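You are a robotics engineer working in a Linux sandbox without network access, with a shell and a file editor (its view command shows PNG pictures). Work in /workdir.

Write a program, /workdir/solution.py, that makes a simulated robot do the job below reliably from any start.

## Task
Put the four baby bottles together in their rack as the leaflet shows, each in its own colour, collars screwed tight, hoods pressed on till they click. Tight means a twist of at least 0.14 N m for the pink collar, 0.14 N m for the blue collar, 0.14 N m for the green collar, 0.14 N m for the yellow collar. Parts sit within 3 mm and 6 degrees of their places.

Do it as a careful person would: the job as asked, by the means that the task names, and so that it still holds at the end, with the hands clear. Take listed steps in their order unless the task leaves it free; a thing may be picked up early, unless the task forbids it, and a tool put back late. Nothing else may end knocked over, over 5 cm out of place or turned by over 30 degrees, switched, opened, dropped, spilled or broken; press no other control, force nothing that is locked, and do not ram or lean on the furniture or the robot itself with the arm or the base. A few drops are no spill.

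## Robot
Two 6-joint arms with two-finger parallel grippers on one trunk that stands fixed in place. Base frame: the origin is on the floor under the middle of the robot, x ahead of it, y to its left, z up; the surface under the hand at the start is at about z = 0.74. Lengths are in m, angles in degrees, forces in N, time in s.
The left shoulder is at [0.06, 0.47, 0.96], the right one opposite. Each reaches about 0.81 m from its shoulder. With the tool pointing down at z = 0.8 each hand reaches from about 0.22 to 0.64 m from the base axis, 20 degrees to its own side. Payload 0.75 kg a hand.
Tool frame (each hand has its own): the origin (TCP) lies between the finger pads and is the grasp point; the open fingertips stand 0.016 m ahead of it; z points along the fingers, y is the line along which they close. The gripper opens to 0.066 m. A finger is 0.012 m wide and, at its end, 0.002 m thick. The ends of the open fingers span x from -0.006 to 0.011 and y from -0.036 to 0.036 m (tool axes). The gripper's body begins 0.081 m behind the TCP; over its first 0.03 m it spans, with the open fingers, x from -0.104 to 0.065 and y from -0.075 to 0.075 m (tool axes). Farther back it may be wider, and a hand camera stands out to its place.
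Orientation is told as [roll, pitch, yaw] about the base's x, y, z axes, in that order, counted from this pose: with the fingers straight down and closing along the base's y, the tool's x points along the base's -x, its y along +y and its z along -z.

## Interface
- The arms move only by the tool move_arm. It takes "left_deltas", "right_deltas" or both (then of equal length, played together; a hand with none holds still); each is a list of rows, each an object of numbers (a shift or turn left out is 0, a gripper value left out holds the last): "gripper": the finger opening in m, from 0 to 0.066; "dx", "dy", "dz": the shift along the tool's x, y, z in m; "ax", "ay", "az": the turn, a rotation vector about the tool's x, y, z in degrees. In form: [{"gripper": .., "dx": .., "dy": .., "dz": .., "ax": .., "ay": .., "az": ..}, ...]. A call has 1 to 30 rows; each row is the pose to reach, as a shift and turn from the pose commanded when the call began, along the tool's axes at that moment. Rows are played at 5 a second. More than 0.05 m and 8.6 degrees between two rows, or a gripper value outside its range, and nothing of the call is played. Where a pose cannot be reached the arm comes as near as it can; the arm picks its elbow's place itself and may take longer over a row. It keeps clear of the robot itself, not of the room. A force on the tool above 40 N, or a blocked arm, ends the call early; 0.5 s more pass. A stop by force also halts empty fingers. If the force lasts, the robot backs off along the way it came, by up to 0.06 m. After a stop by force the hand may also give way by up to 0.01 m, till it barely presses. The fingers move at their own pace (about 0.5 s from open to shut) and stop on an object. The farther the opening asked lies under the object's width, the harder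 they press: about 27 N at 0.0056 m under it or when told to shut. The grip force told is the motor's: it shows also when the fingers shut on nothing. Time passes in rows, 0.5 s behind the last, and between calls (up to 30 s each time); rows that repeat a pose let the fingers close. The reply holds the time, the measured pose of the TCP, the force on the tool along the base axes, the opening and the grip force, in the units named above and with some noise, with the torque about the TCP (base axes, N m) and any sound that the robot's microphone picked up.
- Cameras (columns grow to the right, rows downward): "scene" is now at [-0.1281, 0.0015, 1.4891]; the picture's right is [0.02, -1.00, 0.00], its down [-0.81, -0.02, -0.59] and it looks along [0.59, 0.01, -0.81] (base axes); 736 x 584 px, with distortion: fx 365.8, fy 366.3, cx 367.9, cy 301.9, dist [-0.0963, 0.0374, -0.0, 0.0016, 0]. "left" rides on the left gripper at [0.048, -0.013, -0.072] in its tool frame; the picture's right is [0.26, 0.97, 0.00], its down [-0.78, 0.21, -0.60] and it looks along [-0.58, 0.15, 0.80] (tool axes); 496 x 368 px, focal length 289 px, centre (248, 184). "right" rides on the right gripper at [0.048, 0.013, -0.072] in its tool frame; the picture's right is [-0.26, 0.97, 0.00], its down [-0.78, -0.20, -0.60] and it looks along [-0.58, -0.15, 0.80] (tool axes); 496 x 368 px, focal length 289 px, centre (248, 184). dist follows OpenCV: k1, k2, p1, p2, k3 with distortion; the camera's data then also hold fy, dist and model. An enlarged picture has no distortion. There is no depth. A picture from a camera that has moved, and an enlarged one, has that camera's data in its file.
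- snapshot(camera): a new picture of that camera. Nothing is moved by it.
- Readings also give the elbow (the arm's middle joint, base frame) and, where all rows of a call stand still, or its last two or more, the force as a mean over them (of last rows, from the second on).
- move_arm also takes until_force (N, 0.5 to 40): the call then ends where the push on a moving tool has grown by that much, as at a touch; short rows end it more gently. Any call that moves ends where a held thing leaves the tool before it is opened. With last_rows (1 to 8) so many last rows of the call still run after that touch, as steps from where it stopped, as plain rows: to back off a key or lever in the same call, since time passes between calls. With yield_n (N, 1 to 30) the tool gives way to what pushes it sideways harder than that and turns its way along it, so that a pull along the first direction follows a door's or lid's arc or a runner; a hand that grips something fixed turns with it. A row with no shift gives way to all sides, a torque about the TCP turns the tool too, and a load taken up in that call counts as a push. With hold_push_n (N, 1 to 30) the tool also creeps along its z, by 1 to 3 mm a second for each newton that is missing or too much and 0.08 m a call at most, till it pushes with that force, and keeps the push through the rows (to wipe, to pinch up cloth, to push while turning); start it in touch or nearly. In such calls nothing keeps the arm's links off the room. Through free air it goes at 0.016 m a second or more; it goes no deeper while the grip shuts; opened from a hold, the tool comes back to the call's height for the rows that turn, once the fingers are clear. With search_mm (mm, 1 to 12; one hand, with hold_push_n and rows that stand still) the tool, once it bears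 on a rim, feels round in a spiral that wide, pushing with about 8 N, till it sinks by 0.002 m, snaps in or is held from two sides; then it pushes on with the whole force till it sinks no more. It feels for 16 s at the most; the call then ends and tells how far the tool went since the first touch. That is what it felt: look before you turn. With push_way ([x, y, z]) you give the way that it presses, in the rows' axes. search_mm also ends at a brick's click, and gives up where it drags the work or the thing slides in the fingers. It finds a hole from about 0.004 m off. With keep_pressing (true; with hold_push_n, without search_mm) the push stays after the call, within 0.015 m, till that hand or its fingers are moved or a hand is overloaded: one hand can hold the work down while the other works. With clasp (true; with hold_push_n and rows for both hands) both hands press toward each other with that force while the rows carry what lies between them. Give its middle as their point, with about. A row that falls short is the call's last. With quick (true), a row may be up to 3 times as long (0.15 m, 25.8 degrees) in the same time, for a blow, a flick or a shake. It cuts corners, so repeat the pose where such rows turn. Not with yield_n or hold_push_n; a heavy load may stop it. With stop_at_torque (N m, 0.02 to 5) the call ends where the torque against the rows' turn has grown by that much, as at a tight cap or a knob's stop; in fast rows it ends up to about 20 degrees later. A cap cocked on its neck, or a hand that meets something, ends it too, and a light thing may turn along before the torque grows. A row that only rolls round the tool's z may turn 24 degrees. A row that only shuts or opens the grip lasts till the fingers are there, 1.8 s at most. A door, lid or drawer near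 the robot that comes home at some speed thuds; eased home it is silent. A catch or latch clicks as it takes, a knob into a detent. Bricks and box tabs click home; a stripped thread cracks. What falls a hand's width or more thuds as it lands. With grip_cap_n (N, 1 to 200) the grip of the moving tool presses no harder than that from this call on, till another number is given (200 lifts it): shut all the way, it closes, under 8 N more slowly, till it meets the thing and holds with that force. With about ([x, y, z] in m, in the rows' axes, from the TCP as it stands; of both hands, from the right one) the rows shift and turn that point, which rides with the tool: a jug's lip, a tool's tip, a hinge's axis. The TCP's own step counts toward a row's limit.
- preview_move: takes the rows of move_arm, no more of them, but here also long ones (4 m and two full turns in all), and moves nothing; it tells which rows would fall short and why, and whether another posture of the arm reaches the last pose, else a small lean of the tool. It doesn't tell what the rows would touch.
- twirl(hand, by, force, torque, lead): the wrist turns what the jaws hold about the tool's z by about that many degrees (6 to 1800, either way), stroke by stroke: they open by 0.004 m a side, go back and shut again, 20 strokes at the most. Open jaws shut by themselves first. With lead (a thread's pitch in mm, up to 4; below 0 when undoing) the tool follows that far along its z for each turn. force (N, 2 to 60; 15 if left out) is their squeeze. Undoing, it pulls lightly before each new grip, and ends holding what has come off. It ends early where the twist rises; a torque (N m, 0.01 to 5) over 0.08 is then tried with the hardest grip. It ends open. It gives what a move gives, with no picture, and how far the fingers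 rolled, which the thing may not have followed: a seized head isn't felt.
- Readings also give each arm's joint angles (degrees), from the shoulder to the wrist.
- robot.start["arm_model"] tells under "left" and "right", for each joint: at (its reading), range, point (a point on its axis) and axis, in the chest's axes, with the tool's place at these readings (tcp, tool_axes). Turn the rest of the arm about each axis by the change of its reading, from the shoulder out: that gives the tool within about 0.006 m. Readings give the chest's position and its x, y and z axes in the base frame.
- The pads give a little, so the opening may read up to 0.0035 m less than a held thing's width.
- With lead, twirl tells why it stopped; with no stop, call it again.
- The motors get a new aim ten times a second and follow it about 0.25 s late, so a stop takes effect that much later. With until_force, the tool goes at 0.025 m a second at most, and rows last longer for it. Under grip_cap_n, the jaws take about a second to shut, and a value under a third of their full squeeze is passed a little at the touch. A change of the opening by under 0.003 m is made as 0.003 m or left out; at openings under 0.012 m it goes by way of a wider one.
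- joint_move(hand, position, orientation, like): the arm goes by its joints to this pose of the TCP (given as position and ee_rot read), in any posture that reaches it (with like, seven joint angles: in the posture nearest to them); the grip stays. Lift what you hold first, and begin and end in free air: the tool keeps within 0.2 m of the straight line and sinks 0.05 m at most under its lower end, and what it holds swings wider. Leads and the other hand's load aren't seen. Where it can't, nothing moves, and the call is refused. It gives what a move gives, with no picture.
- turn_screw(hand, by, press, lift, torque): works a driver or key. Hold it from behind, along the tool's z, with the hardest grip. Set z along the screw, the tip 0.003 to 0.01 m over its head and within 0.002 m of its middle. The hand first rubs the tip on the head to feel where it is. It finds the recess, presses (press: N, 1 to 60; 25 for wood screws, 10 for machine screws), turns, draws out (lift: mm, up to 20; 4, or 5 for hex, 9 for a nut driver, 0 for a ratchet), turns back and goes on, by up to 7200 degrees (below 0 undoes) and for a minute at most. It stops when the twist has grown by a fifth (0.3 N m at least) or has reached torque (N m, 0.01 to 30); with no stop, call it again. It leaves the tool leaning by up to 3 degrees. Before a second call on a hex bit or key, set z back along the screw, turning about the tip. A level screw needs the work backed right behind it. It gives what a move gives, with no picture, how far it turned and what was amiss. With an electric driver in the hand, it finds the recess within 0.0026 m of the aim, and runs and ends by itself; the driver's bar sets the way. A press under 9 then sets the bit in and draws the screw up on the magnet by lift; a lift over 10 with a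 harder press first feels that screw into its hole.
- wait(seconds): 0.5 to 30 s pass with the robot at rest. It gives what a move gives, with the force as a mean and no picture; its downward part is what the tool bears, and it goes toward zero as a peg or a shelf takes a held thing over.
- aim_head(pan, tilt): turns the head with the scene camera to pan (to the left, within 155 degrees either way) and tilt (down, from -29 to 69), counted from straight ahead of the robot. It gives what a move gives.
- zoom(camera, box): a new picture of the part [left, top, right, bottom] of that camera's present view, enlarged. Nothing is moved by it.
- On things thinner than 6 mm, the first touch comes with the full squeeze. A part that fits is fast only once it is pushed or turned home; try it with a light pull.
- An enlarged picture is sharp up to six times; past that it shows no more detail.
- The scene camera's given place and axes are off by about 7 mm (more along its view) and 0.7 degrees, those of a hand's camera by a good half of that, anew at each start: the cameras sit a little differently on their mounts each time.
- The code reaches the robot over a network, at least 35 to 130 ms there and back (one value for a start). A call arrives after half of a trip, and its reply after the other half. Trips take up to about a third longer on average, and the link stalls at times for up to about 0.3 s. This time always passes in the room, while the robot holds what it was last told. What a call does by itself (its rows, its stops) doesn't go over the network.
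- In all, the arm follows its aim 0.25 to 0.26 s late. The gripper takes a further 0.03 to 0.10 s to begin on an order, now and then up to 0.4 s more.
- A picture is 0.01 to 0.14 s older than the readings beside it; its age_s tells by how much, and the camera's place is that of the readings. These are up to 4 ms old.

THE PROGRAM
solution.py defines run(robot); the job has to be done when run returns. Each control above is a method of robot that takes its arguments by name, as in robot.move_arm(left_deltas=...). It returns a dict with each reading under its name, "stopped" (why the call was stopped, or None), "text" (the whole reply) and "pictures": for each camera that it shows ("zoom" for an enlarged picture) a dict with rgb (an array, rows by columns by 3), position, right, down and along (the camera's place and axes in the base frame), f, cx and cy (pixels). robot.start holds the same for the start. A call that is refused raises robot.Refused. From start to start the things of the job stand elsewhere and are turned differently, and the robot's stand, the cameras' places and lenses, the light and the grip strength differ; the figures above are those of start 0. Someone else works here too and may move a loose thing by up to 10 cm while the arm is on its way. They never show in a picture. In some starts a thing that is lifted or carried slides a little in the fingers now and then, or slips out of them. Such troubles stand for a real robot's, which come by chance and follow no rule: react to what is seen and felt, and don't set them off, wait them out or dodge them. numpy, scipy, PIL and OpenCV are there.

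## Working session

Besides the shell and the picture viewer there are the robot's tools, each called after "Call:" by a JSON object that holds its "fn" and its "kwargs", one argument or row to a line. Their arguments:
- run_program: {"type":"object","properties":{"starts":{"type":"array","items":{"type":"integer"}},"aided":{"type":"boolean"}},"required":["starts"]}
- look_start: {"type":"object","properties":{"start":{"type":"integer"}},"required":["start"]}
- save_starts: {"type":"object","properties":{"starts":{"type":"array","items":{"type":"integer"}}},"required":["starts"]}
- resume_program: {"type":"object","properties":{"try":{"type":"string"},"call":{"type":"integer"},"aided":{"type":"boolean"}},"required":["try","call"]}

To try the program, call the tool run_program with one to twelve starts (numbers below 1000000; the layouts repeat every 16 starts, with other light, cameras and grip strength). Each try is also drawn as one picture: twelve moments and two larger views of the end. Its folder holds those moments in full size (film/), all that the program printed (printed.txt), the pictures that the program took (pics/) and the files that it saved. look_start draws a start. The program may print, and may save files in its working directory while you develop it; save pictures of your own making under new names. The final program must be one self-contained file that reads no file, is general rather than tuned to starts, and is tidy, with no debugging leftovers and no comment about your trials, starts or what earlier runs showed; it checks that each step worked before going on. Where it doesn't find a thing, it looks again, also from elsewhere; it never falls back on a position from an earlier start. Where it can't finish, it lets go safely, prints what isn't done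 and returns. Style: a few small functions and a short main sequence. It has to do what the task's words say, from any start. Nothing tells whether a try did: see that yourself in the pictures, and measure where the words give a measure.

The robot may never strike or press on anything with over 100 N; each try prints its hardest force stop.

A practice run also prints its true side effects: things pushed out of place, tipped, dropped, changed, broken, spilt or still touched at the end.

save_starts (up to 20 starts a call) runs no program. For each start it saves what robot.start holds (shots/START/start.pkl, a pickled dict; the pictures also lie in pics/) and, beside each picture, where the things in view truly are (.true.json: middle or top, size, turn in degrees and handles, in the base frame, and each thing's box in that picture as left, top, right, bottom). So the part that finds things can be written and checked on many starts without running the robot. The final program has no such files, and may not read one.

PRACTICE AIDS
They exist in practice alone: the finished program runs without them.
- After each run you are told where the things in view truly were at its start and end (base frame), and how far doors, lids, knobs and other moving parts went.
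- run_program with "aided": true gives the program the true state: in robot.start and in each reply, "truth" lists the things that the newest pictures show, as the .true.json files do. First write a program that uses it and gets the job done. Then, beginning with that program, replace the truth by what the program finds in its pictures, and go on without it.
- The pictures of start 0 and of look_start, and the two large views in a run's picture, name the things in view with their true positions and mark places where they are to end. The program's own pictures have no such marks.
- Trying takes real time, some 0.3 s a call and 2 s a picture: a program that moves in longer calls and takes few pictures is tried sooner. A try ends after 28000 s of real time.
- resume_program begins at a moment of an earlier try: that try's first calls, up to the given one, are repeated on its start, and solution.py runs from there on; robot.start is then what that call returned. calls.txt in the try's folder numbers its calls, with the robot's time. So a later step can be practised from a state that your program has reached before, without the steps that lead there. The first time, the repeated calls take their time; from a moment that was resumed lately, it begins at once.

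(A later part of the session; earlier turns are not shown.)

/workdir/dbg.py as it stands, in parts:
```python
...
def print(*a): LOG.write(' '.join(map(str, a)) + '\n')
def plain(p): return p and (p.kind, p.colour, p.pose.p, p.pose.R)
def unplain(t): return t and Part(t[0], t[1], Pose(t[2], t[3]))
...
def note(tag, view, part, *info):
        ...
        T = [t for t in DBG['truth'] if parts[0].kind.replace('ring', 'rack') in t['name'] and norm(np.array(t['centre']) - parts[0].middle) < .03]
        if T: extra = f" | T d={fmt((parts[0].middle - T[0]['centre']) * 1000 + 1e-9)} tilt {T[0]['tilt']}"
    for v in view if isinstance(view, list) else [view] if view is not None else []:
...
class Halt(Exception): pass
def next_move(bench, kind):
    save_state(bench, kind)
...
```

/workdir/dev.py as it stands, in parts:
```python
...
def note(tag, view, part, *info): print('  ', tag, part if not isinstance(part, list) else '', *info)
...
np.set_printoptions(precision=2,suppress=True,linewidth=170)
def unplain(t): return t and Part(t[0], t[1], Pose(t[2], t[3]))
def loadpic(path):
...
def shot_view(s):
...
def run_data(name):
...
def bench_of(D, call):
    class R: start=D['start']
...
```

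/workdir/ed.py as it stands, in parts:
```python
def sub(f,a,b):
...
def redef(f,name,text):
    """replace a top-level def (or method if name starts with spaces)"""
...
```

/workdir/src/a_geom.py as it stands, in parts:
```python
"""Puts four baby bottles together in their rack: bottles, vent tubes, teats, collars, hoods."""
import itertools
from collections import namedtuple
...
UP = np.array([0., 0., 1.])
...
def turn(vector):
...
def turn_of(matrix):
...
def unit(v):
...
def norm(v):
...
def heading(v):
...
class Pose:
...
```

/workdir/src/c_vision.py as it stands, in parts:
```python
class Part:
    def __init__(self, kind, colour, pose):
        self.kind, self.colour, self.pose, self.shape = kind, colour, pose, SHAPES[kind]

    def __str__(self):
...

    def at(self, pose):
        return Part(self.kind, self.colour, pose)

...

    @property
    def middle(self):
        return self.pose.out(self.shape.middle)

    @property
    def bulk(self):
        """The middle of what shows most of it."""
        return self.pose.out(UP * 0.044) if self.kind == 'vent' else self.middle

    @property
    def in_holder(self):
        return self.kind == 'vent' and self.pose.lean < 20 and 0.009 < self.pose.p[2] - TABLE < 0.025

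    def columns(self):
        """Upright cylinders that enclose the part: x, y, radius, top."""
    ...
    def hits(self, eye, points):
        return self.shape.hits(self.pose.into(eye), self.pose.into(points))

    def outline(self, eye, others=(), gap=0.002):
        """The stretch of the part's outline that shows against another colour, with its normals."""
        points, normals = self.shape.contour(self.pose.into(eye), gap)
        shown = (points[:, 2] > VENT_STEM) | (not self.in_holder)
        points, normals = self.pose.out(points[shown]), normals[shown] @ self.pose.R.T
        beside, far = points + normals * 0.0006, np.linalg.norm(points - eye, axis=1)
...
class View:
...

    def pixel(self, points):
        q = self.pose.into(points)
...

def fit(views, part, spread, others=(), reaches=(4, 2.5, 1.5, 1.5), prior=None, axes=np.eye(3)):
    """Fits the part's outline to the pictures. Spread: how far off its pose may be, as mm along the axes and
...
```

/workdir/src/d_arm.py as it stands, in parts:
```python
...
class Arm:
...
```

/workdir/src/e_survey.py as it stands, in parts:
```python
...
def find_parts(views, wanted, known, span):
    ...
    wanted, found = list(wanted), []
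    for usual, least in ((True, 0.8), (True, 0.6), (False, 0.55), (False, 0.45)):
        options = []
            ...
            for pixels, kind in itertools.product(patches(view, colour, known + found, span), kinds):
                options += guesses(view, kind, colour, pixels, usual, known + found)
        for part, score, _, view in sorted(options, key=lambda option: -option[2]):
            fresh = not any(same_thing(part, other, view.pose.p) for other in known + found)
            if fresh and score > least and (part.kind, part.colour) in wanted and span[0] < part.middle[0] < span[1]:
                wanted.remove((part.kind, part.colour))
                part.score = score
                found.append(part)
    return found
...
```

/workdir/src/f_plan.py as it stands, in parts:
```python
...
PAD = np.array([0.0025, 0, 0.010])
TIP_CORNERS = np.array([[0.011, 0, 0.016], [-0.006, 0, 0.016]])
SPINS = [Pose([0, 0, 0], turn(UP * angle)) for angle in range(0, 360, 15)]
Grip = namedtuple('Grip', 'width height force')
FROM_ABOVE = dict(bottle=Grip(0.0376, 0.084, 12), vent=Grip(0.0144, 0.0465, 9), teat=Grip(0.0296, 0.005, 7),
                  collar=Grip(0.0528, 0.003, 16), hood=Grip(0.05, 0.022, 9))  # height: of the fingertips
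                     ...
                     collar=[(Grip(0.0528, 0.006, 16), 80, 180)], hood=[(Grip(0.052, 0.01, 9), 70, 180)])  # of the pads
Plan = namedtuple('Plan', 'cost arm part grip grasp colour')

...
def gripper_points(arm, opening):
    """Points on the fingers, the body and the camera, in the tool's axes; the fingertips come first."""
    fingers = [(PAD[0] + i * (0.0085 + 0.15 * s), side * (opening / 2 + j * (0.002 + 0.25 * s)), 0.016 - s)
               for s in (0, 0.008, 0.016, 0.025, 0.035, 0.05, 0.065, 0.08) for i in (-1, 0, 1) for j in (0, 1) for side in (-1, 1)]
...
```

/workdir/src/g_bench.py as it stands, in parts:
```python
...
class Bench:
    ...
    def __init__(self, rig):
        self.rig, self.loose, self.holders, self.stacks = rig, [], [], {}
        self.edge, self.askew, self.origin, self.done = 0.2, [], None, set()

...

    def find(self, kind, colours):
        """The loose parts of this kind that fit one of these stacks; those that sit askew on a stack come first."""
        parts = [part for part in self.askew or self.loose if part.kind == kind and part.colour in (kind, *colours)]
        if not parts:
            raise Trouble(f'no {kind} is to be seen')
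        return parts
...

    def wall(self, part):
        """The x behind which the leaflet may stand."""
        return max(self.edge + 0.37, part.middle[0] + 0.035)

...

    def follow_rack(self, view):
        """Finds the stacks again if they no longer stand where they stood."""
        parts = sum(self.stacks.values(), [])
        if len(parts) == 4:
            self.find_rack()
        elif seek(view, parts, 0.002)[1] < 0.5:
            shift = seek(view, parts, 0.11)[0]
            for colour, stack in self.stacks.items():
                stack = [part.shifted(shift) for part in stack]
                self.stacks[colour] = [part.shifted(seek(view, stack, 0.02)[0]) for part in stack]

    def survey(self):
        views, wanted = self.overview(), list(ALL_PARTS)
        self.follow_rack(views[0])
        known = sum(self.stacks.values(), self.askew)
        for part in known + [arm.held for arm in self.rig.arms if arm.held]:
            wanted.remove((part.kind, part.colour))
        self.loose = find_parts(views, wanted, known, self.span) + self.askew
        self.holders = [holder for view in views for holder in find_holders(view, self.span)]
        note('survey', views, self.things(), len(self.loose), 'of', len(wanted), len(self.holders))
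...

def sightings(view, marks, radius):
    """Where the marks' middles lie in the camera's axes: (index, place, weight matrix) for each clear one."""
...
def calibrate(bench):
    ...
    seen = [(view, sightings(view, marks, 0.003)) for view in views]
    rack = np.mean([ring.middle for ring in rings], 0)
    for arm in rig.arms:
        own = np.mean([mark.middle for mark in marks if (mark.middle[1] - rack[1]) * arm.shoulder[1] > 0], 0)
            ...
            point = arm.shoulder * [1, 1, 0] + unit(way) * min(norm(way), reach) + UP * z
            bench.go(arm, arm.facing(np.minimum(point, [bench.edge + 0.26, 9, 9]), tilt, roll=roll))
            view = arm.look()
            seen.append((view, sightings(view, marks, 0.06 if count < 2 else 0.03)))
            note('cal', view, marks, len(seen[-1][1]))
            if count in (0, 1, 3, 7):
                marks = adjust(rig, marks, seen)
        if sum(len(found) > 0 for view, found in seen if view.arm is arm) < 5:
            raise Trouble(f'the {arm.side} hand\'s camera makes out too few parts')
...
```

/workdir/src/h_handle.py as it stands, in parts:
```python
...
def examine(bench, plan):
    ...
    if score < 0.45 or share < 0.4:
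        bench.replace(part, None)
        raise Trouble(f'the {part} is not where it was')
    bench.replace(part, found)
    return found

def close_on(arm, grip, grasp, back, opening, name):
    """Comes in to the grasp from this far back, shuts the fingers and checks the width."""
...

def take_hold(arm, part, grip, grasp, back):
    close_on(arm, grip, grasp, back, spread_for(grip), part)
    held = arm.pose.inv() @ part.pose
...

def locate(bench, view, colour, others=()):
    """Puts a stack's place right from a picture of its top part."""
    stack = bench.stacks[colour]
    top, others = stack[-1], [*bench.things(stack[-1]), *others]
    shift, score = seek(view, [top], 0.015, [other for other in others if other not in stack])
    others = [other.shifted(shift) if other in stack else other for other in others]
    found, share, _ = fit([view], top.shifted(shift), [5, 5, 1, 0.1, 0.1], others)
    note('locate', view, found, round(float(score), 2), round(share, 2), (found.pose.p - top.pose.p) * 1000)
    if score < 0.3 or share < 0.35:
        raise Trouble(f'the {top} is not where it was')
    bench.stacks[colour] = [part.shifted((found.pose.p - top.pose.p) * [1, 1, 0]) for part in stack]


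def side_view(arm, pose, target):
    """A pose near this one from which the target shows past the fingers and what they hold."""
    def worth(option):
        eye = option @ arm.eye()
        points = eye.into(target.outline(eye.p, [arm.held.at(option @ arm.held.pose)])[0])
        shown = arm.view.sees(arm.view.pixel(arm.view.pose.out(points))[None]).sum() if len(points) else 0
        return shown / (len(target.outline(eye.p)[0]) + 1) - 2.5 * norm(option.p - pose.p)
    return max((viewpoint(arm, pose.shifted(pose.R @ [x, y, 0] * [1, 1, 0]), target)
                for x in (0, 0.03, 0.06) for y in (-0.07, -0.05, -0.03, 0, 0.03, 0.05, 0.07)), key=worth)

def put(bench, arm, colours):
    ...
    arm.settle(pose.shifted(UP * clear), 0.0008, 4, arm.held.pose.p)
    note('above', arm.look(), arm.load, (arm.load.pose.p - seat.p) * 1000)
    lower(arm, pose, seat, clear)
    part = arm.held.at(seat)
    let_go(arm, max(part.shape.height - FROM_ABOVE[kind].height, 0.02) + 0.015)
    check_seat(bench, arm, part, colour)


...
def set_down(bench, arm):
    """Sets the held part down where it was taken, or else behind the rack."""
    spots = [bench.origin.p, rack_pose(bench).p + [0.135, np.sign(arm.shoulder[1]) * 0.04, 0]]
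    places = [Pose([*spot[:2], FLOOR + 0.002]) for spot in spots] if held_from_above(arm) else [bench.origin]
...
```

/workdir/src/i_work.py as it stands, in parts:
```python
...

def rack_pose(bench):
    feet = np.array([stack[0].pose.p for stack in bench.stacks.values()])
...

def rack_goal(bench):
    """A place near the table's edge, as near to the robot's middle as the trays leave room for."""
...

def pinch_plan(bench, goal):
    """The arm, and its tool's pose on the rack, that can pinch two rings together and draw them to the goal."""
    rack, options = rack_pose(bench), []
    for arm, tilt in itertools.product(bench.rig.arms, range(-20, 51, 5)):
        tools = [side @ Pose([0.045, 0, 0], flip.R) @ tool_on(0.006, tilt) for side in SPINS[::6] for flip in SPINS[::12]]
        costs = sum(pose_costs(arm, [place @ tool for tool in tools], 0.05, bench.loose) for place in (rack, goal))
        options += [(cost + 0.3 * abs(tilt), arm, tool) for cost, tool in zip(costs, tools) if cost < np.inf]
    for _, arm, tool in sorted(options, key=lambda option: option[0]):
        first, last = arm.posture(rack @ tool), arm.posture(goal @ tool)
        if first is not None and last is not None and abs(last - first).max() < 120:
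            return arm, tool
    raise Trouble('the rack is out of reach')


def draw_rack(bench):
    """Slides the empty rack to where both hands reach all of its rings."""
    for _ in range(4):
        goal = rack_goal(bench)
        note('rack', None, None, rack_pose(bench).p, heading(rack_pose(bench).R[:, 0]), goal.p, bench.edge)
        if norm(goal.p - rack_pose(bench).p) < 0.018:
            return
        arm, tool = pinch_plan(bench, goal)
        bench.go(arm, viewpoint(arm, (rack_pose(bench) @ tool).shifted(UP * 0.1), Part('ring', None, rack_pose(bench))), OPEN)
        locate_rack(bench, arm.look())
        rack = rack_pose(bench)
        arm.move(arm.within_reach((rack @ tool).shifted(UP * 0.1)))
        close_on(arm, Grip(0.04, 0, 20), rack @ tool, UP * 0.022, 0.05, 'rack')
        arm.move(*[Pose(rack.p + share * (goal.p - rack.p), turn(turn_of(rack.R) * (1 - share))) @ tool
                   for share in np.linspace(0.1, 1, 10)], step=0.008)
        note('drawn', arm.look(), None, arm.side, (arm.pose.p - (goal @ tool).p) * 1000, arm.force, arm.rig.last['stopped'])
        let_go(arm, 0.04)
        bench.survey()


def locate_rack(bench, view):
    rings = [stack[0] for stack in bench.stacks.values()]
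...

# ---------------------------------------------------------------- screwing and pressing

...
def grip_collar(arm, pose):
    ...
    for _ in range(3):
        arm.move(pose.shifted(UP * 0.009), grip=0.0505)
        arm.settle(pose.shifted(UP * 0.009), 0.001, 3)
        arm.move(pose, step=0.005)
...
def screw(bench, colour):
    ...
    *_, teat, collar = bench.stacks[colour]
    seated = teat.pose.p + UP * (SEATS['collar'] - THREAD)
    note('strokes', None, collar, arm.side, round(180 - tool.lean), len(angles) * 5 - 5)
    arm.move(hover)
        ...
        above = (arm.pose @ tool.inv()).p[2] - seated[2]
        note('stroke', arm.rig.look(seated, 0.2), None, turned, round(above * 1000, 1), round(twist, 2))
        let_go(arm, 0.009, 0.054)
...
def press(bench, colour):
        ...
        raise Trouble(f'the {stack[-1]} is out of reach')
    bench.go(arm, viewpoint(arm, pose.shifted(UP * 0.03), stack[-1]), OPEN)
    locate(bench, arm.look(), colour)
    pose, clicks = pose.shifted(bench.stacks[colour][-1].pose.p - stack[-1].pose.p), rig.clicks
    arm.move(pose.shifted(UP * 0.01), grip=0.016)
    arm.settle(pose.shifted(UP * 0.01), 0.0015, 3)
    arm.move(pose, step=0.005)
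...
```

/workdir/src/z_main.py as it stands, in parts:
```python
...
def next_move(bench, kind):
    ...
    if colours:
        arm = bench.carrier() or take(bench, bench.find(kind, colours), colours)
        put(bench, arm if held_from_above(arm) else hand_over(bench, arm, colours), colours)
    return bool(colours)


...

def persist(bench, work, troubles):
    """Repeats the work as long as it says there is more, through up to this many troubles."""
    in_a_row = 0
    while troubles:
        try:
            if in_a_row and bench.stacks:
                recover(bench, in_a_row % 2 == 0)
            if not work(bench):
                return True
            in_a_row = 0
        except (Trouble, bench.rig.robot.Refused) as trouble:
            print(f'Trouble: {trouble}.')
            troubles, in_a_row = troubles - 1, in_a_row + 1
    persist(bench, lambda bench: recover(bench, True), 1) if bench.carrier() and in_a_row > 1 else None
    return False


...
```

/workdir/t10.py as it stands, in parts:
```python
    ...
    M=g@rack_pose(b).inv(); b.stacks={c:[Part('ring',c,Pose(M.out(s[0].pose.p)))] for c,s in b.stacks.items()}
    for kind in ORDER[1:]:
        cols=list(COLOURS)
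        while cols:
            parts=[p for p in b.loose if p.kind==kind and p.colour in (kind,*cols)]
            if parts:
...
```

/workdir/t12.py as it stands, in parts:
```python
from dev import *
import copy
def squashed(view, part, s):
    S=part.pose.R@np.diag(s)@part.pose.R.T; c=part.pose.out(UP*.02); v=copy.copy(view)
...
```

View /workdir/v/a.png

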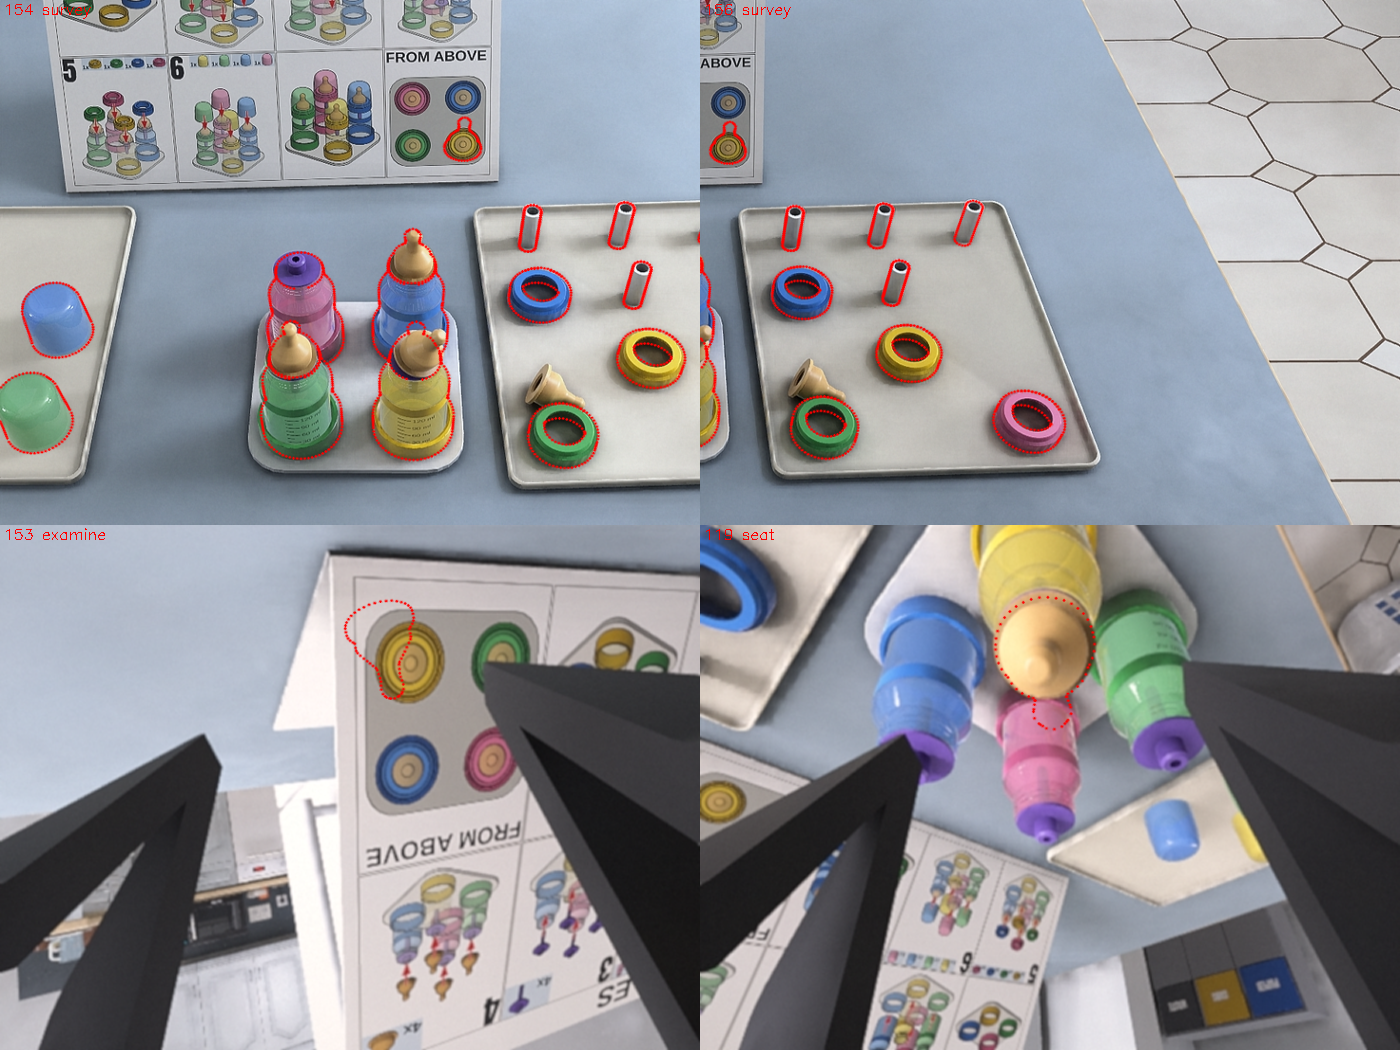

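```bash
cd /workdir && python3 - <<'EOF'
from ed import *
# squash
sub('c',"""    def __init__(self, kind, colour, pose):
        self.kind, self.colour, self.pose, self.shape = kind, colour, pose, SHAPES[kind]
""","""    def __init__(self, kind, colour, pose, squash=1.):
        self.kind, self.colour, self.pose, self.shape, self.squash = kind, colour, pose, SHAPES[kind], squash
""")
sub('c',"return Part(self.kind, self.colour, pose)","return Part(self.kind, self.colour, pose, self.squash)")
sub('c',"return self.shape.hits(self.pose.into(eye), self.pose.into(points))","return self.shape.hits(self.pose.into(eye) / self.squash, self.pose.into(points) / self.squash)")
sub('c',"self.shape.contour(self.pose.into(eye), gap)","self.shape.contour(self.pose.into(eye) / self.squash, gap)")
sub('c',"self.pose.out(points[shown]), normals","self.pose.out(points[shown] * self.squash), normals")
sub('c',"def fit(views,","""def robust_step(J, r):
    \"\"\"The step that brings the misses r down, with little heed to the wild ones.\"\"\"
    step = np.zeros(J.shape[1])
    for _ in range(6):
        w = (1 + ((r + J @ step) / 1.5) ** 2) ** -0.5
        step = -np.linalg.solve((J.T * w) @ J, (J.T * w) @ r)
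    return step


def fit(views,""")
# survey: leaflet drawings
sub('e',"options += guesses(view, kind, colour, pixels, usual, known + found)","options += guesses(view, kind, colour, pixels, usual, known + found)")
sub('e',"""        for part, score, _, view in sorted(options, key=lambda option: -option[2]):
""","""        for part, score, _, view in sorted(options, key=lambda option: -option[2]):
            score -= 0.3 * (part.middle[0] > span[1] - 0.06)  # that far back it may be a drawing on the leaflet
""")
sub('e',"                part.score = score\n","")
sub('e',"(False, 0.55), (False, 0.45))","(False, 0.55), (False, 0.42))")
sub('e',"((True, 0.8), (True, 0.6),","((True, 0.8), (True, 0.68),")
# tool geometry
sub('f',"TIP_CORNERS = np.array([[0.011, 0, 0.016], [-0.006, 0, 0.016]])","TIP_CORNERS = np.array([[0.0092, 0, 0.016], [-0.0042, 0, 0.016]])")
sub('f',"i * (0.0085 + 0.15 * s)","i * (0.0075 + 0.17 * s)")
sub('f',"vent=Grip(0.0144, 0.0465, 9), teat=Grip(0.0296, 0.005, 7)","vent=Grip(0.0144, 0.0475, 9), teat=Grip(0.0296, 0.005, 6)")
sub('f',"Plan = namedtuple(","SQUASH = dict(teat=np.array([1.05, 0.88, 1.03]))  # how a part gives in the fingers, which close along y\nPlan = namedtuple(")
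# bench
sub('g',"self.edge, self.askew, self.origin, self.done = 0.2, [], None, set()","self.edge, self.askew, self.decoys, self.origin, self.done = 0.2, [], [], None, set()")
redef('g','    find','''
    def find(self, kind, colours):
        """The loose parts of this kind that fit one of these stacks; those that sit askew on a stack come first."""
        return [part for part in self.askew or self.loose if part.kind == kind and part.colour in (kind, *colours)]
''')
sub('g',"""    def wall(self, part):""","""    @property
    def rack(self):
        \"\"\"The pose of the rack's middle, at the rings' foot.\"\"\"
        feet = np.array([stack[0].pose.p for stack in self.stacks.values()])
        spokes = (feet - feet.mean(0)) @ [1, 1j, 0]
        return Pose(feet.mean(0), turn(UP * np.angle(-(spokes ** 4).sum(), deg=True) / 4))

    def place_rack(self, pose):
        rack = self.rack
        for colour, stack in self.stacks.items():
            foot = pose.out(np.sign(rack.into(stack[0].pose.p)) * [0.045, 0.045, 0])
            self.stacks[colour] = [part.shifted(foot - stack[0].pose.p) for part in stack]

    def wall(self, part):""")
sub('g',"return max(self.edge + 0.37, part.middle[0] + 0.035)","return max(self.edge + 0.35, part.middle[0] + 0.035)")
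redef('g','    follow_rack','''
    def follow_rack(self, view):
        """Finds the stacks again if they no longer stand where they stood."""
        parts = sum(self.stacks.values(), [])
        if len(parts) == 4:
            self.find_rack()
        elif seek(view, parts, 0.004)[1] < 0.5:
            shift = seek(view, parts, 0.11)[0]
            for colour, stack in self.stacks.items():
                stack = [part.shifted(shift) for part in stack]
                shift_more = seek(view, stack, 0.02)[0]
                self.stacks[colour] = [part.shifted(shift_more) for part in stack]
            self.askew = []
        self.place_rack(self.rack)
''')
sub('g',"find_parts(views, wanted, known, self.span)","find_parts(views, wanted, known + self.decoys, self.span)")
sub('g',"for view in views for holder in find_holders","for view in views[::2] for holder in find_holders")
redef('g','sightings','''
def sightings(view, marks, radius, hiders=()):
    """Where the marks' middles lie in the camera's axes: (index, place, weight matrix) for each clear one."""
    shown = [mark for mark in marks if view.shows(view.pixel(mark.middle), 0)]
    shift = seek(view, shown, radius, hiders)[0] if shown else np.zeros(3)
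    marks, found = [mark.shifted(shift) for mark in marks], []
    for index, mark in enumerate(marks):
        if view.shows(view.pixel(mark.middle), 5):
            others = [*hiders, *(m for m in marks if m is not mark)]
            shift, score = seek(view, [mark], 0.002 + radius / 4, others)
            part, share, information = fit([view], mark.shifted(shift), [10, 10, 10, 0.01, 0.01], others)
            if score > 0.45 and share > 0.55:
                noise = np.linalg.inv(information[:3, :3]) * 4 + dict(bottle=1.5, hood=0.8).get(part.kind, 0.3) ** 2 * np.eye(3)
                found.append((index, view.pose.into(part.middle), np.linalg.cholesky(np.linalg.inv(noise)).T @ view.pose.R))
    return found


def fingertips(arm, views):
    """The upper corners of the open fingers: where they are on the tool, and where its camera shows them."""
    lens, grey, found = views[0].seen_from(arm.eye()), np.sort([view.rgb.max(2) for view in views], 0)[-2].astype(np.uint8), []
    for side in (-1, 1):
        corner = TIP_CORNERS[0] + [0, side * OPEN / 2, 0]
        pixel, *along_edges = lens.pixel(corner + np.array([[0, 0, 0], [-0.01, 0, 0], [0.002, side * 0.004, -0.01]]))
        left, top = (pixel - 35).astype(int)
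        dark = cv2.threshold(grey[top:top + 70, left:left + 70], 0, 1, cv2.THRESH_BINARY_INV + cv2.THRESH_OTSU)[1]
        _, labels, boxes, _ = cv2.connectedComponentsWithStats(dark)
        points = np.argwhere(labels == 1 + boxes[1:, 4].argmax())[:, ::-1] + [left, top]
        found.append((corner, points[np.argsort(points @ unit(pixel - along_edges).sum(0))[-2:]].mean(0)))
    return lens, *map(np.array, zip(*found))
''')
sub('c',"    def pixel(self, points):","""    def seen_from(self, pose):
        view = copy.copy(self)
        view.pose = pose
        return view

    def pixel(self, points):""")
sub('a',"import itertools","import copy\nimport itertools")
redef('g','adjust','''
def adjust(rig, marks, seen, tips):
    """Finds the errors of the arms and the head, and the marks' places, that explain all sightings."""
    guess = np.r_[rig.left.errors, rig.right.errors, rig.errors, np.ravel([mark.middle * 1000 for mark in marks])]
    spread = np.r_[Arm.SPREAD, Arm.SPREAD, 5, 5, 8, 0.5, 0.5, 0.5]
    levels = 1000 * np.array([stances(mark.kind, True)[0][1] for mark in marks])
    leeway = np.array([0.5 if mark.kind == 'ring' else 2 for mark in marks])

    def misses(x):
        errors, middles = {rig.left: x[:14], rig.right: x[14:28]}, x[34:].reshape(-1, 3)
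        out = [x[:34] / spread, (middles[:, 2] - levels) / leeway, (x[34:] - guess[34:]) / 30]
        for view, found in seen:
            arm = view.arm
            eye = arm.real(view.q, errors[arm])[0] @ arm.eye(errors[arm]) if arm else rig.eye(x[28:34])
            out += [weight @ (eye.into(middles[i] / 1000) - place) * 1000 for i, place, weight in found]
        for arm, (lens, corners, pixels) in tips.items():
            out += list((lens.seen_from(arm.eye(errors[arm])).pixel(corners) - pixels) / 0.3)
        return np.concatenate(out)

    x = guess
    for _ in range(3):
        r = misses(x)
        x = x + robust_step(np.array([misses(x + 0.01 * e) - r for e in np.eye(len(x))]).T / 0.01, r)
    rig.left.errors, rig.right.errors, rig.errors = x[:14], x[14:28], x[28:34]
    note('adjust', None, None, [len(f) for _, f in seen], np.percentile(abs(misses(x)[34 + 4 * len(marks):]), [50, 90, 100]), x[28:34], misses(x)[-8:] * 0.3)
    return [mark.shifted(middle / 1000 - mark.middle) for mark, middle in zip(marks, x[34:].reshape(-1, 3))]
''')
sub('g',"""    rack = np.mean([ring.middle for ring in rings], 0)
""","""    rack, tips = bench.rack.p, {}
""")
sub('g',"tilt, roll=roll))\n","tilt, roll=roll), OPEN)\n")
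sub('g',"""            if count in (0, 1, 3, 7):
                marks = adjust(rig, marks, seen)
""","""            if count == 7:
                tips[arm] = fingertips(arm, [view for view, _ in seen[-8:]])
            if count in (0, 1, 3, 7):
                marks = adjust(rig, marks, seen, tips)
""")
# handling
s=open('src/h_handle.py').read(); a=s.index('def close_on'); b=s.index('def take_hold'); open('src/h_handle.py','w').write(s[:a]+s[b:])
redef('h','take_hold','''
def take_hold(arm, part, grip, grasp, back, others=()):
    """Comes in to the grasp from this far back, with a last look on the way; shuts the fingers and checks the width."""
    arm.move(grasp.shifted(back))
    arm.grip(spread_for(grip), grip_cap_n=200)
    found, share, _ = fit([arm.look()], part, [1.5, 1.5, 1, 0.3, 0.3], others)
    note('last', arm.view, found, round(share, 2), (found.bulk - part.bulk) * 1000, arm.width)
    if share < 0.25:
        raise Trouble(f'the {part} is no longer there')
    grasp = grasp.shifted(found.bulk - part.bulk)
    arm.settle(grasp.shifted(back), 0.0015, 3)
    arm.move(grasp, step=0.008)
    arm.settle(grasp, 0.0015, 2)
    note('at', None, None, (arm.pose.p - grasp.p) * 1000, arm.force)
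    arm.grip(0, grip_cap_n=grip.force)
    if not -0.0055 - 0.002 * (part.kind in SQUASH) < arm.width - grip.width < (-0.0015 if part.kind in SQUASH else 0.005):
        width = arm.width
        arm.grip(spread_for(grip))
        arm.move(grasp.shifted(back), step=0.01)
        raise Trouble(f'the fingers shut to {width} m, not well on the {part}')
    held = arm.pose.inv() @ found.pose
    held = held @ Pose([0, 0, 0], turn(UP * (heading(held.R[1]) - 90)))
    held = held.shifted([0, -held.out(UP * grip.height)[1], 0])
    arm.held, arm.held_width = Part(part.kind, part.colour, held, SQUASH.get(part.kind, 1.)), arm.width
''')
sub('h',"    take_hold(arm, part, grip, grasp, back)\n","    take_hold(arm, part, grip, grasp, back, bench.things(part))\n")
sub('h',"""        bench.replace(part, None)
        raise Trouble(f'the {part} is not where it was')""","""        bench.replace(part, None)
        bench.decoys.append(part)
        raise Trouble(f'the {part} is not where it was')""")
redef('h','locate','''
def locate(bench, view, colour, others=()):
    """Puts the rack's place right from a picture, and then that of one stack's top part."""
    bench.place_rack(bench.rack.shifted(UP * (RING_FOOT - bench.rack.p[2])))
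    rack, marks = bench.rack, [part for stack in bench.stacks.values() for part in stack[:-1][:1] + stack[-1:]]
    found = sightings(view, marks, 0.014, [*bench.things(*marks), *others])
    if len(found) < 2 and not any(marks[i] is bench.stacks[colour][-1] for i, _, _ in found):
        note('locate', view, marks, 'lost')
        raise Trouble('the rack is not where it was')
    J, r = [np.diag([0.1, 0.1, 0.4, 0.5])], [np.zeros(4)]
    for i, place, weight in found:
        J.append(weight @ view.pose.R.T @ np.c_[np.eye(3), np.radians(np.cross(UP, marks[i].middle - rack.p)) * 1000])
        r.append(weight @ (view.pose.into(marks[i].middle) - place) * 1000)
    *shift, yaw = robust_step(np.vstack(J), np.concatenate(r))
    bench.place_rack(rack.turned(turn(UP * yaw), rack.p).shifted(np.array(shift) / 1000))
    top = bench.stacks[colour][-1]
    leeway = 0.3 if top.kind in ('ring', 'bottle') else 1.5
    found_top, share, _ = fit([view], top, [leeway, leeway, 0.5, 0.1, 0.1], [*bench.things(top), *others])
    note('locate', view, found_top, [marks[i].kind[0] for i, _, _ in found], np.array([*shift, yaw]), round(share, 2), (found_top.pose.p - top.pose.p) * 1000)
    if share > 0.4 and leeway > 1:
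        bench.stacks[colour][-1] = top.shifted((found_top.pose.p - top.pose.p) * [1, 1, 0])
''')
sub('h',"""        points = eye.into(target.outline(eye.p, [arm.held.at(option @ arm.held.pose)])[0])
        shown = arm.view.sees(arm.view.pixel(arm.view.pose.out(points))[None]).sum() if len(points) else 0
""","""        points = target.outline(eye.p, [arm.held.at(option @ arm.held.pose)])[0]
        shown = arm.view.sees(arm.view.seen_from(eye).pixel(points)[None]).sum() if len(points) else 0
""")
sub('h',"""    lower(arm, pose, seat, clear)
    part = arm.held.at(seat)
    let_go(arm, max(part.shape.height - FROM_ABOVE[kind].height, 0.02) + 0.015)
    check_seat(bench, arm, part, colour)
""","""    lower(arm, pose, seat, clear)
    let_go(arm, max(SHAPES[kind].height - FROM_ABOVE[kind].height, 0.02) + 0.015)
    if not check_seat(bench, arm, kind, colour):
        raise Trouble(f'the {kind} does not sit on the {colour} stack')
""")
sub('h',"    note('above', arm.look(), arm.load,","    note('above', None, None,")
sub('h',"rack_pose(bench).p","bench.rack.p")
redef('h','check_seat','''
def leaning(part):
    """The ways a part may sit askew."""
    pivot = part.bulk if part.kind == 'vent' else part.pose.p
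    return [part.at(part.pose.turned(turn(spin.R[:, 0] * lean), pivot).shifted(UP * lean * 0.00012))
            for lean in dict(vent=(10, 20), teat=(13, 26), collar=(10,)).get(part.kind, ()) for spin in SPINS[::2]]


def check_seat(bench, arm, kind, colour):
    """Looks whether such a part sits well on the stack; in doubt, from a second side. One that sits askew counts as loose."""
    part, others, views = Part(kind, kind if kind in TINTS else colour, seat_of(bench, kind, colour)), bench.things(), []
    pose = arm.pose.shifted(UP * 0.01)
    for yaw in (0, 50 * np.sign(arm.shoulder[1])):
        arm.move(viewpoint(arm, pose.turned(turn(UP * yaw), pose.p), part), grip=OPEN)
        views.append(arm.look())
        shift = seek(views[0], [part], 0.003, others)[0]
        seated, share, _ = fit(views, part.shifted(shift), [2, 2, 1.5] + [1.5 if leaning(part) else 0.1] * 2, others, prior=part)
        options = sorted(((option, *seek(views[0], [option], 0.003, others)) for option in leaning(part)), key=lambda o: -o[2])
        found, most = max([(seated, share + 0.1)] + [fit(views, option.shifted(shift), [3, 3, 3, 5, 5], others)[:2]
                                                     for option, shift, _ in options[:2]], key=lambda f: f[1])
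        well = found.pose.lean < 7 and norm(found.bulk - part.bulk) < 0.006
        note('seat', views[-1], found, round(share, 2), round(most, 2), (found.bulk - part.bulk) * 1000, round(found.pose.lean, 1))
        if well and most > 0.7:
            break
    if well and most > 0.4:
        bench.stacks[colour].append(part)
    elif most > 0.5:
        bench.askew.append(found)
    return well and most > 0.4
''')
# rack
s=open('src/i_work.py').read()
for name,nxt in (('def rack_pose','def rack_goal'),('def locate_rack','# ---------------------------------------------------------------- screwing')):
    a=s.index(name); b=s.index(nxt); s=s[:a]+s[b:]
open('src/i_work.py','w').write(s.replace('rack_pose(bench)','bench.rack'))
redef('i','pinch_plan','''
def pinch_plan(bench, goal):
    """The arm, a ring's colour, and a pinch on that ring's wall by which the rack can be drawn to the goal."""
    shift, options = goal @ bench.rack.inv(), []
    for arm, (colour, (ring,)), tilt in itertools.product(bench.rig.arms, bench.stacks.items(), range(0, 56, 5)):
        grasps = [grasp for side in (-1, 1) for grasp in all_round(ring.pose, tool_on(WALL.height, tilt).shifted([0, side * 0.029, 0]))]
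        costs = pose_costs(arm, grasps, spread_for(WALL), bench.things(ring))
        costs += pose_costs(arm, [shift @ grasp for grasp in grasps], spread_for(WALL), bench.loose)
        options += [(cost + 0.15 * abs(tilt - 10), arm, colour, grasp) for cost, grasp in zip(costs, grasps) if cost < np.inf]
    for _, arm, colour, grasp in sorted(options, key=lambda option: option[0])[:100]:
        first, last = arm.posture(grasp), arm.posture(shift @ grasp)
        if first is not None and last is not None and abs(last - first).max() < 120:
            return arm, colour, bench.rack.inv() @ grasp
    raise Trouble('the rack is out of reach')
''')
sub('i',"def rack_goal(bench):","WALL = Grip(0.007, 0.006, 20)\n\n\ndef rack_goal(bench):")
redef('i','draw_rack','''
def draw_rack(bench):
    """Slides the empty rack to where both hands reach all of its rings."""
    for _ in range(4):
        goal = rack_goal(bench)
        note('rack', None, None, bench.rack.p, heading(bench.rack.R[:, 0]), goal.p, bench.edge)
        if norm(goal.p - bench.rack.p) < 0.018:
            return
        arm, colour, tool = pinch_plan(bench, goal)
        bench.go(arm, viewpoint(arm, (bench.rack @ tool).shifted(UP * 0.09), bench.stacks[colour][0]), OPEN)
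        locate(bench, arm.look(), colour)
        rack, ring = bench.rack, bench.stacks[colour][0]
        arm.move(arm.within_reach((rack @ tool).shifted(UP * 0.07)))
        take_hold(arm, ring, WALL, rack @ tool, UP * 0.022, bench.things(ring))
        arm.held = None
        arm.move(*[Pose(rack.p + share * (goal.p - rack.p) * [1, 1, 0], turn(turn_of(rack.R) * (1 - share))) @ tool
                   for share in np.linspace(0.1, 1, 10)], step=0.008)
        note('drawn', None, None, arm.side, round(180 - tool.lean), (arm.pose.p - (goal @ tool).p) * 1000, arm.force, arm.held_width, arm.width)
        let_go(arm, 0.04)
        bench.survey()
''')
sub('i',"    pose, clicks = pose.shifted(bench.stacks[colour][-1].pose.p - stack[-1].pose.p), rig.clicks\n    arm.move(pose.shifted(UP * 0.01), grip=0.016)\n","    pose, clicks = pose.shifted(bench.stacks[colour][-1].pose.p - foot), rig.clicks\n    arm.move(pose.shifted(UP * 0.01))\n    arm.grip(0.016, grip_cap_n=200)\n")
sub('i',"    bench.go(arm, viewpoint(arm, pose.shifted(UP * 0.03), stack[-1]), OPEN)\n","    foot = stack[-1].pose.p\n    bench.go(arm, viewpoint(arm, pose.shifted(UP * 0.03), stack[-1]), OPEN)\n")
sub('i',"        arm.move(pose.shifted(UP * 0.009), grip=0.0505)\n","        arm.move(pose.shifted(UP * 0.009))\n        arm.grip(0.0505, grip_cap_n=200)\n")
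sub('i',"    seated = teat.pose.p + UP * (SEATS['collar'] - THREAD)\n","    seated = np.r_[collar.pose.p[:2], teat.pose.p[2] + SEATS['collar'] - THREAD]\n")
sub('i',"note('stroke', arm.rig.look(seated, 0.2), None,","note('stroke', None, None,")
# main
redef('z','search','' ) if False else None
sub('z',"""        arm = bench.carrier() or take(bench, bench.find(kind, colours), colours)
        put(bench, arm if held_from_above(arm) else hand_over(bench, arm, colours), colours)
    return bool(colours)
""","""        if bench.carrier() or bench.find(kind, colours):
            arm = bench.carrier() or take(bench, bench.find(kind, colours), colours)
            put(bench, arm if held_from_above(arm) else hand_over(bench, arm, colours), colours)
        else:
            search(bench, kind, colours)
    return bool(colours)
""")
sub('z',"def next_move(bench, kind):","""def search(bench, kind, colours):
    \"\"\"Looks for a missing part: on the stacks, and with the hands' cameras all over the table.\"\"\"
    bench.decoys = []
    for colour in colours:
        seat = seat_of(bench, kind, colour).p
        arm = min(bench.rig.arms, key=lambda arm: norm(arm.shoulder - seat))
        bench.go(arm, arm.within_reach(arm.facing(seat + UP * (SHAPES[kind].height + 0.04), 10)))
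        if check_seat(bench, arm, kind, colour) or bench.askew:
            return
    for arm, (x, y) in itertools.product(bench.rig.arms, ((0.2, 0.05), (0.1, 0.22), (0.2, 0.35), (0.1, 0.5))):
        bench.go(arm, arm.within_reach(arm.facing(np.array([bench.edge + x, np.sign(arm.shoulder[1]) * y, 1.0]), -10)), OPEN)
        bench.loose += find_parts([arm.look()], {(kind, kind if kind in TINTS else c) for c in colours}, bench.things(), bench.span)
        note('search', arm.view, bench.things())
        if bench.find(kind, colours):
            return
    raise Trouble(f'no {kind} is to be seen')


def next_move(bench, kind):""")
redef('z','persist','''
def persist(bench, work, troubles):
    """Repeats the work as long as it says there is more, through up to this many troubles."""
    in_a_row = 0
    while troubles and in_a_row < 6:
        try:
            if in_a_row and bench.stacks:
                recover(bench, in_a_row % 2 == 0)
            if not work(bench):
                return True
            in_a_row = 0
        except (Trouble, bench.rig.robot.Refused) as trouble:
            print(f'Trouble: {trouble}.')
            troubles, in_a_row = troubles - 1, in_a_row + 1
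    return False
''')
sub('z',"""        for kind in ORDER[1:]:
            persist(bench, lambda bench: next_move(bench, kind), 10)
    persist(bench, lambda bench: recover(bench, True), 2)
""","""        for kind in ORDER[1:]:
            persist(bench, lambda bench: next_move(bench, kind), 14)
            persist(bench, lambda bench: recover(bench, True), 3)
""")
sub('dbg',"def plain(p): return p and (p.kind, p.colour, p.pose.p, p.pose.R)","def plain(p): return p and (p.kind, p.colour, p.pose.p, p.pose.R, p.squash)")
for f in ('dbg','dev'): sub(f,"Pose(t[2], t[3]))","Pose(t[2], t[3]), *t[4:])")
sub('dbg',"if T: extra","T.sort(key=lambda t: norm(np.array(t['centre']) - parts[0].middle))\n        if T: extra")
EOF
cat > t15.py <<'EOF'
from dev import *
import time
# offline: survey, fingertips, locate, on run 018
D=run_data('018_start13'); b=bench_of(D,490); V=[shot_view(D['shots'][i]) for i in (154,155,156)]
known=sum(b.stacks.values(),[]); wanted=list(ALL_PARTS)
for p in known: wanted.remove((p.kind,p.colour))
print([(str(p),p.middle,round(p.pose.lean)) for p in find_parts(V,wanted,known,b.span) if p.kind=='teat'])
for run in ('018_start0','018_start5','018_start13','018_start10'):
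    D=run_data(run); b=bench_of(D,min(D['states']))
    for arm in b.rig.arms:
        lens,c,px=fingertips(arm,[shot_view(s) for s in D['shots'] if s['tag']=='cal' and s['side']==arm.side])
        from scipy.optimize import least_squares
        r=least_squares(lambda d:(lens.pixel(c+d/1000)-px).ravel(),np.zeros(3)); print(run,arm.side,r.x,r.fun)
D=run_data('018_start10'); calls=sorted(D['states'])
import re
for line in open('runs/018_start10/log.txt'):
    m=re.match(r'\d+s c(\d+) #(\d+) locate (.*)',line)
    if m and int(m[2]) in (64,75,83,91,117,141):
        c=max(k for k in calls if k<int(m[1])); b=bench_of(D,c); b.place_rack(b.rack); v=shot_view(D['shots'][int(m[2])]); held=shot_view(D['shots'][int(m[2])-1]).parts
        col=min(b.stacks,key=lambda k:norm((b.stacks[k][0].middle-v.parts[0].middle)[:2])); t=time.time(); locate(b,v,col,held)
        T=min(v.truth,key=lambda t:norm(np.array(t['centre'])-v.parts[0].middle)); print((b.stacks[col][-1].middle-T['centre'])*1000,'was',(v.parts[0].middle-T['centre'])*1000,round(time.time()-t,1))
EOF
python3 t15.py | cut -c1-200
```

```text
[('teat', array([ 0.66, -0.08,  0.75]), 109)]
018_start0 left [ 0.38 -0.19 -1.5 ] [-0.14  0.56  0.15 -0.62]
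018_start0 right [ 0.05  0.69 -1.53] [-0.01 -0.05  0.01  0.05]
018_start5 left [ 0.51  0.2  -3.63] [-0.02  0.09  0.02 -0.1 ]
018_start5 right [-0.01  0.58 -1.46] [ 0.11  0.44 -0.1  -0.4 ]
018_start13 left [ 0.79 -0.48  2.75] [-0.06  0.22  0.06 -0.25]
018_start13 right [ 0.12 -0.18  3.66] [-0.28 -1.15  0.25  1.03]
018_start10 left [-0.33 -0.51 -0.87] [-0.19  0.77  0.21 -0.85]
018_start10 right [-0.36  0.75 -1.  ] [-0.46 -1.88  0.42  1.71]
   locate green bottle ['r', 'r', 'b', 'r'] [-0.64 -1.31  0.48 -0.42] 0.53 [ 0.34 -0.25  0.28]
[ 6.2  -0.34  0.48] was [ 4.87 -3.17  1.58] 0.4
   locate green bottle ['b', 'r', 'b', 'b', 'r'] [0.82 1.49 1.15 1.06] 0.85 [-0.18 -0.43 -0.92]
[7.98 1.89 1.15] was [ 5.73 -1.33  1.6 ] 0.4
   locate blue bottle ['r', 'b', 'r', 'v', 'b'] [1.13 1.34 1.24 1.01] 0.53 [0.23 0.13 0.58]
[7.98 0.51 1.24] was [9.16 2.34 0.56] 0.4
   locate pink bottle ['r', 'v', 'r', 'b'] [0.8  0.89 2.11 1.47] 0.68 [-0.08 -0.04  0.42]
[8.22 1.42 2.11] was [ 7.13 -0.41  2.62] 0.4
   locate vent ['r', 'v', 'r', 'v', 'r'] [ 0.67 -0.37  1.24  1.09] 0.67 [-0.23 -0.63 -0.34]
[7.54 0.37 0.54] was [ 8.18  0.2  -0.68] 0.4
   locate vent ['r', 'v'] [ 1.08 -0.22  0.31 -0.04] 0.94 [-0.35  0.51  0.01]
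[ 9.12 -0.15 -0.39] was [ 9.25 -0.08 -0.52] 0.1
```

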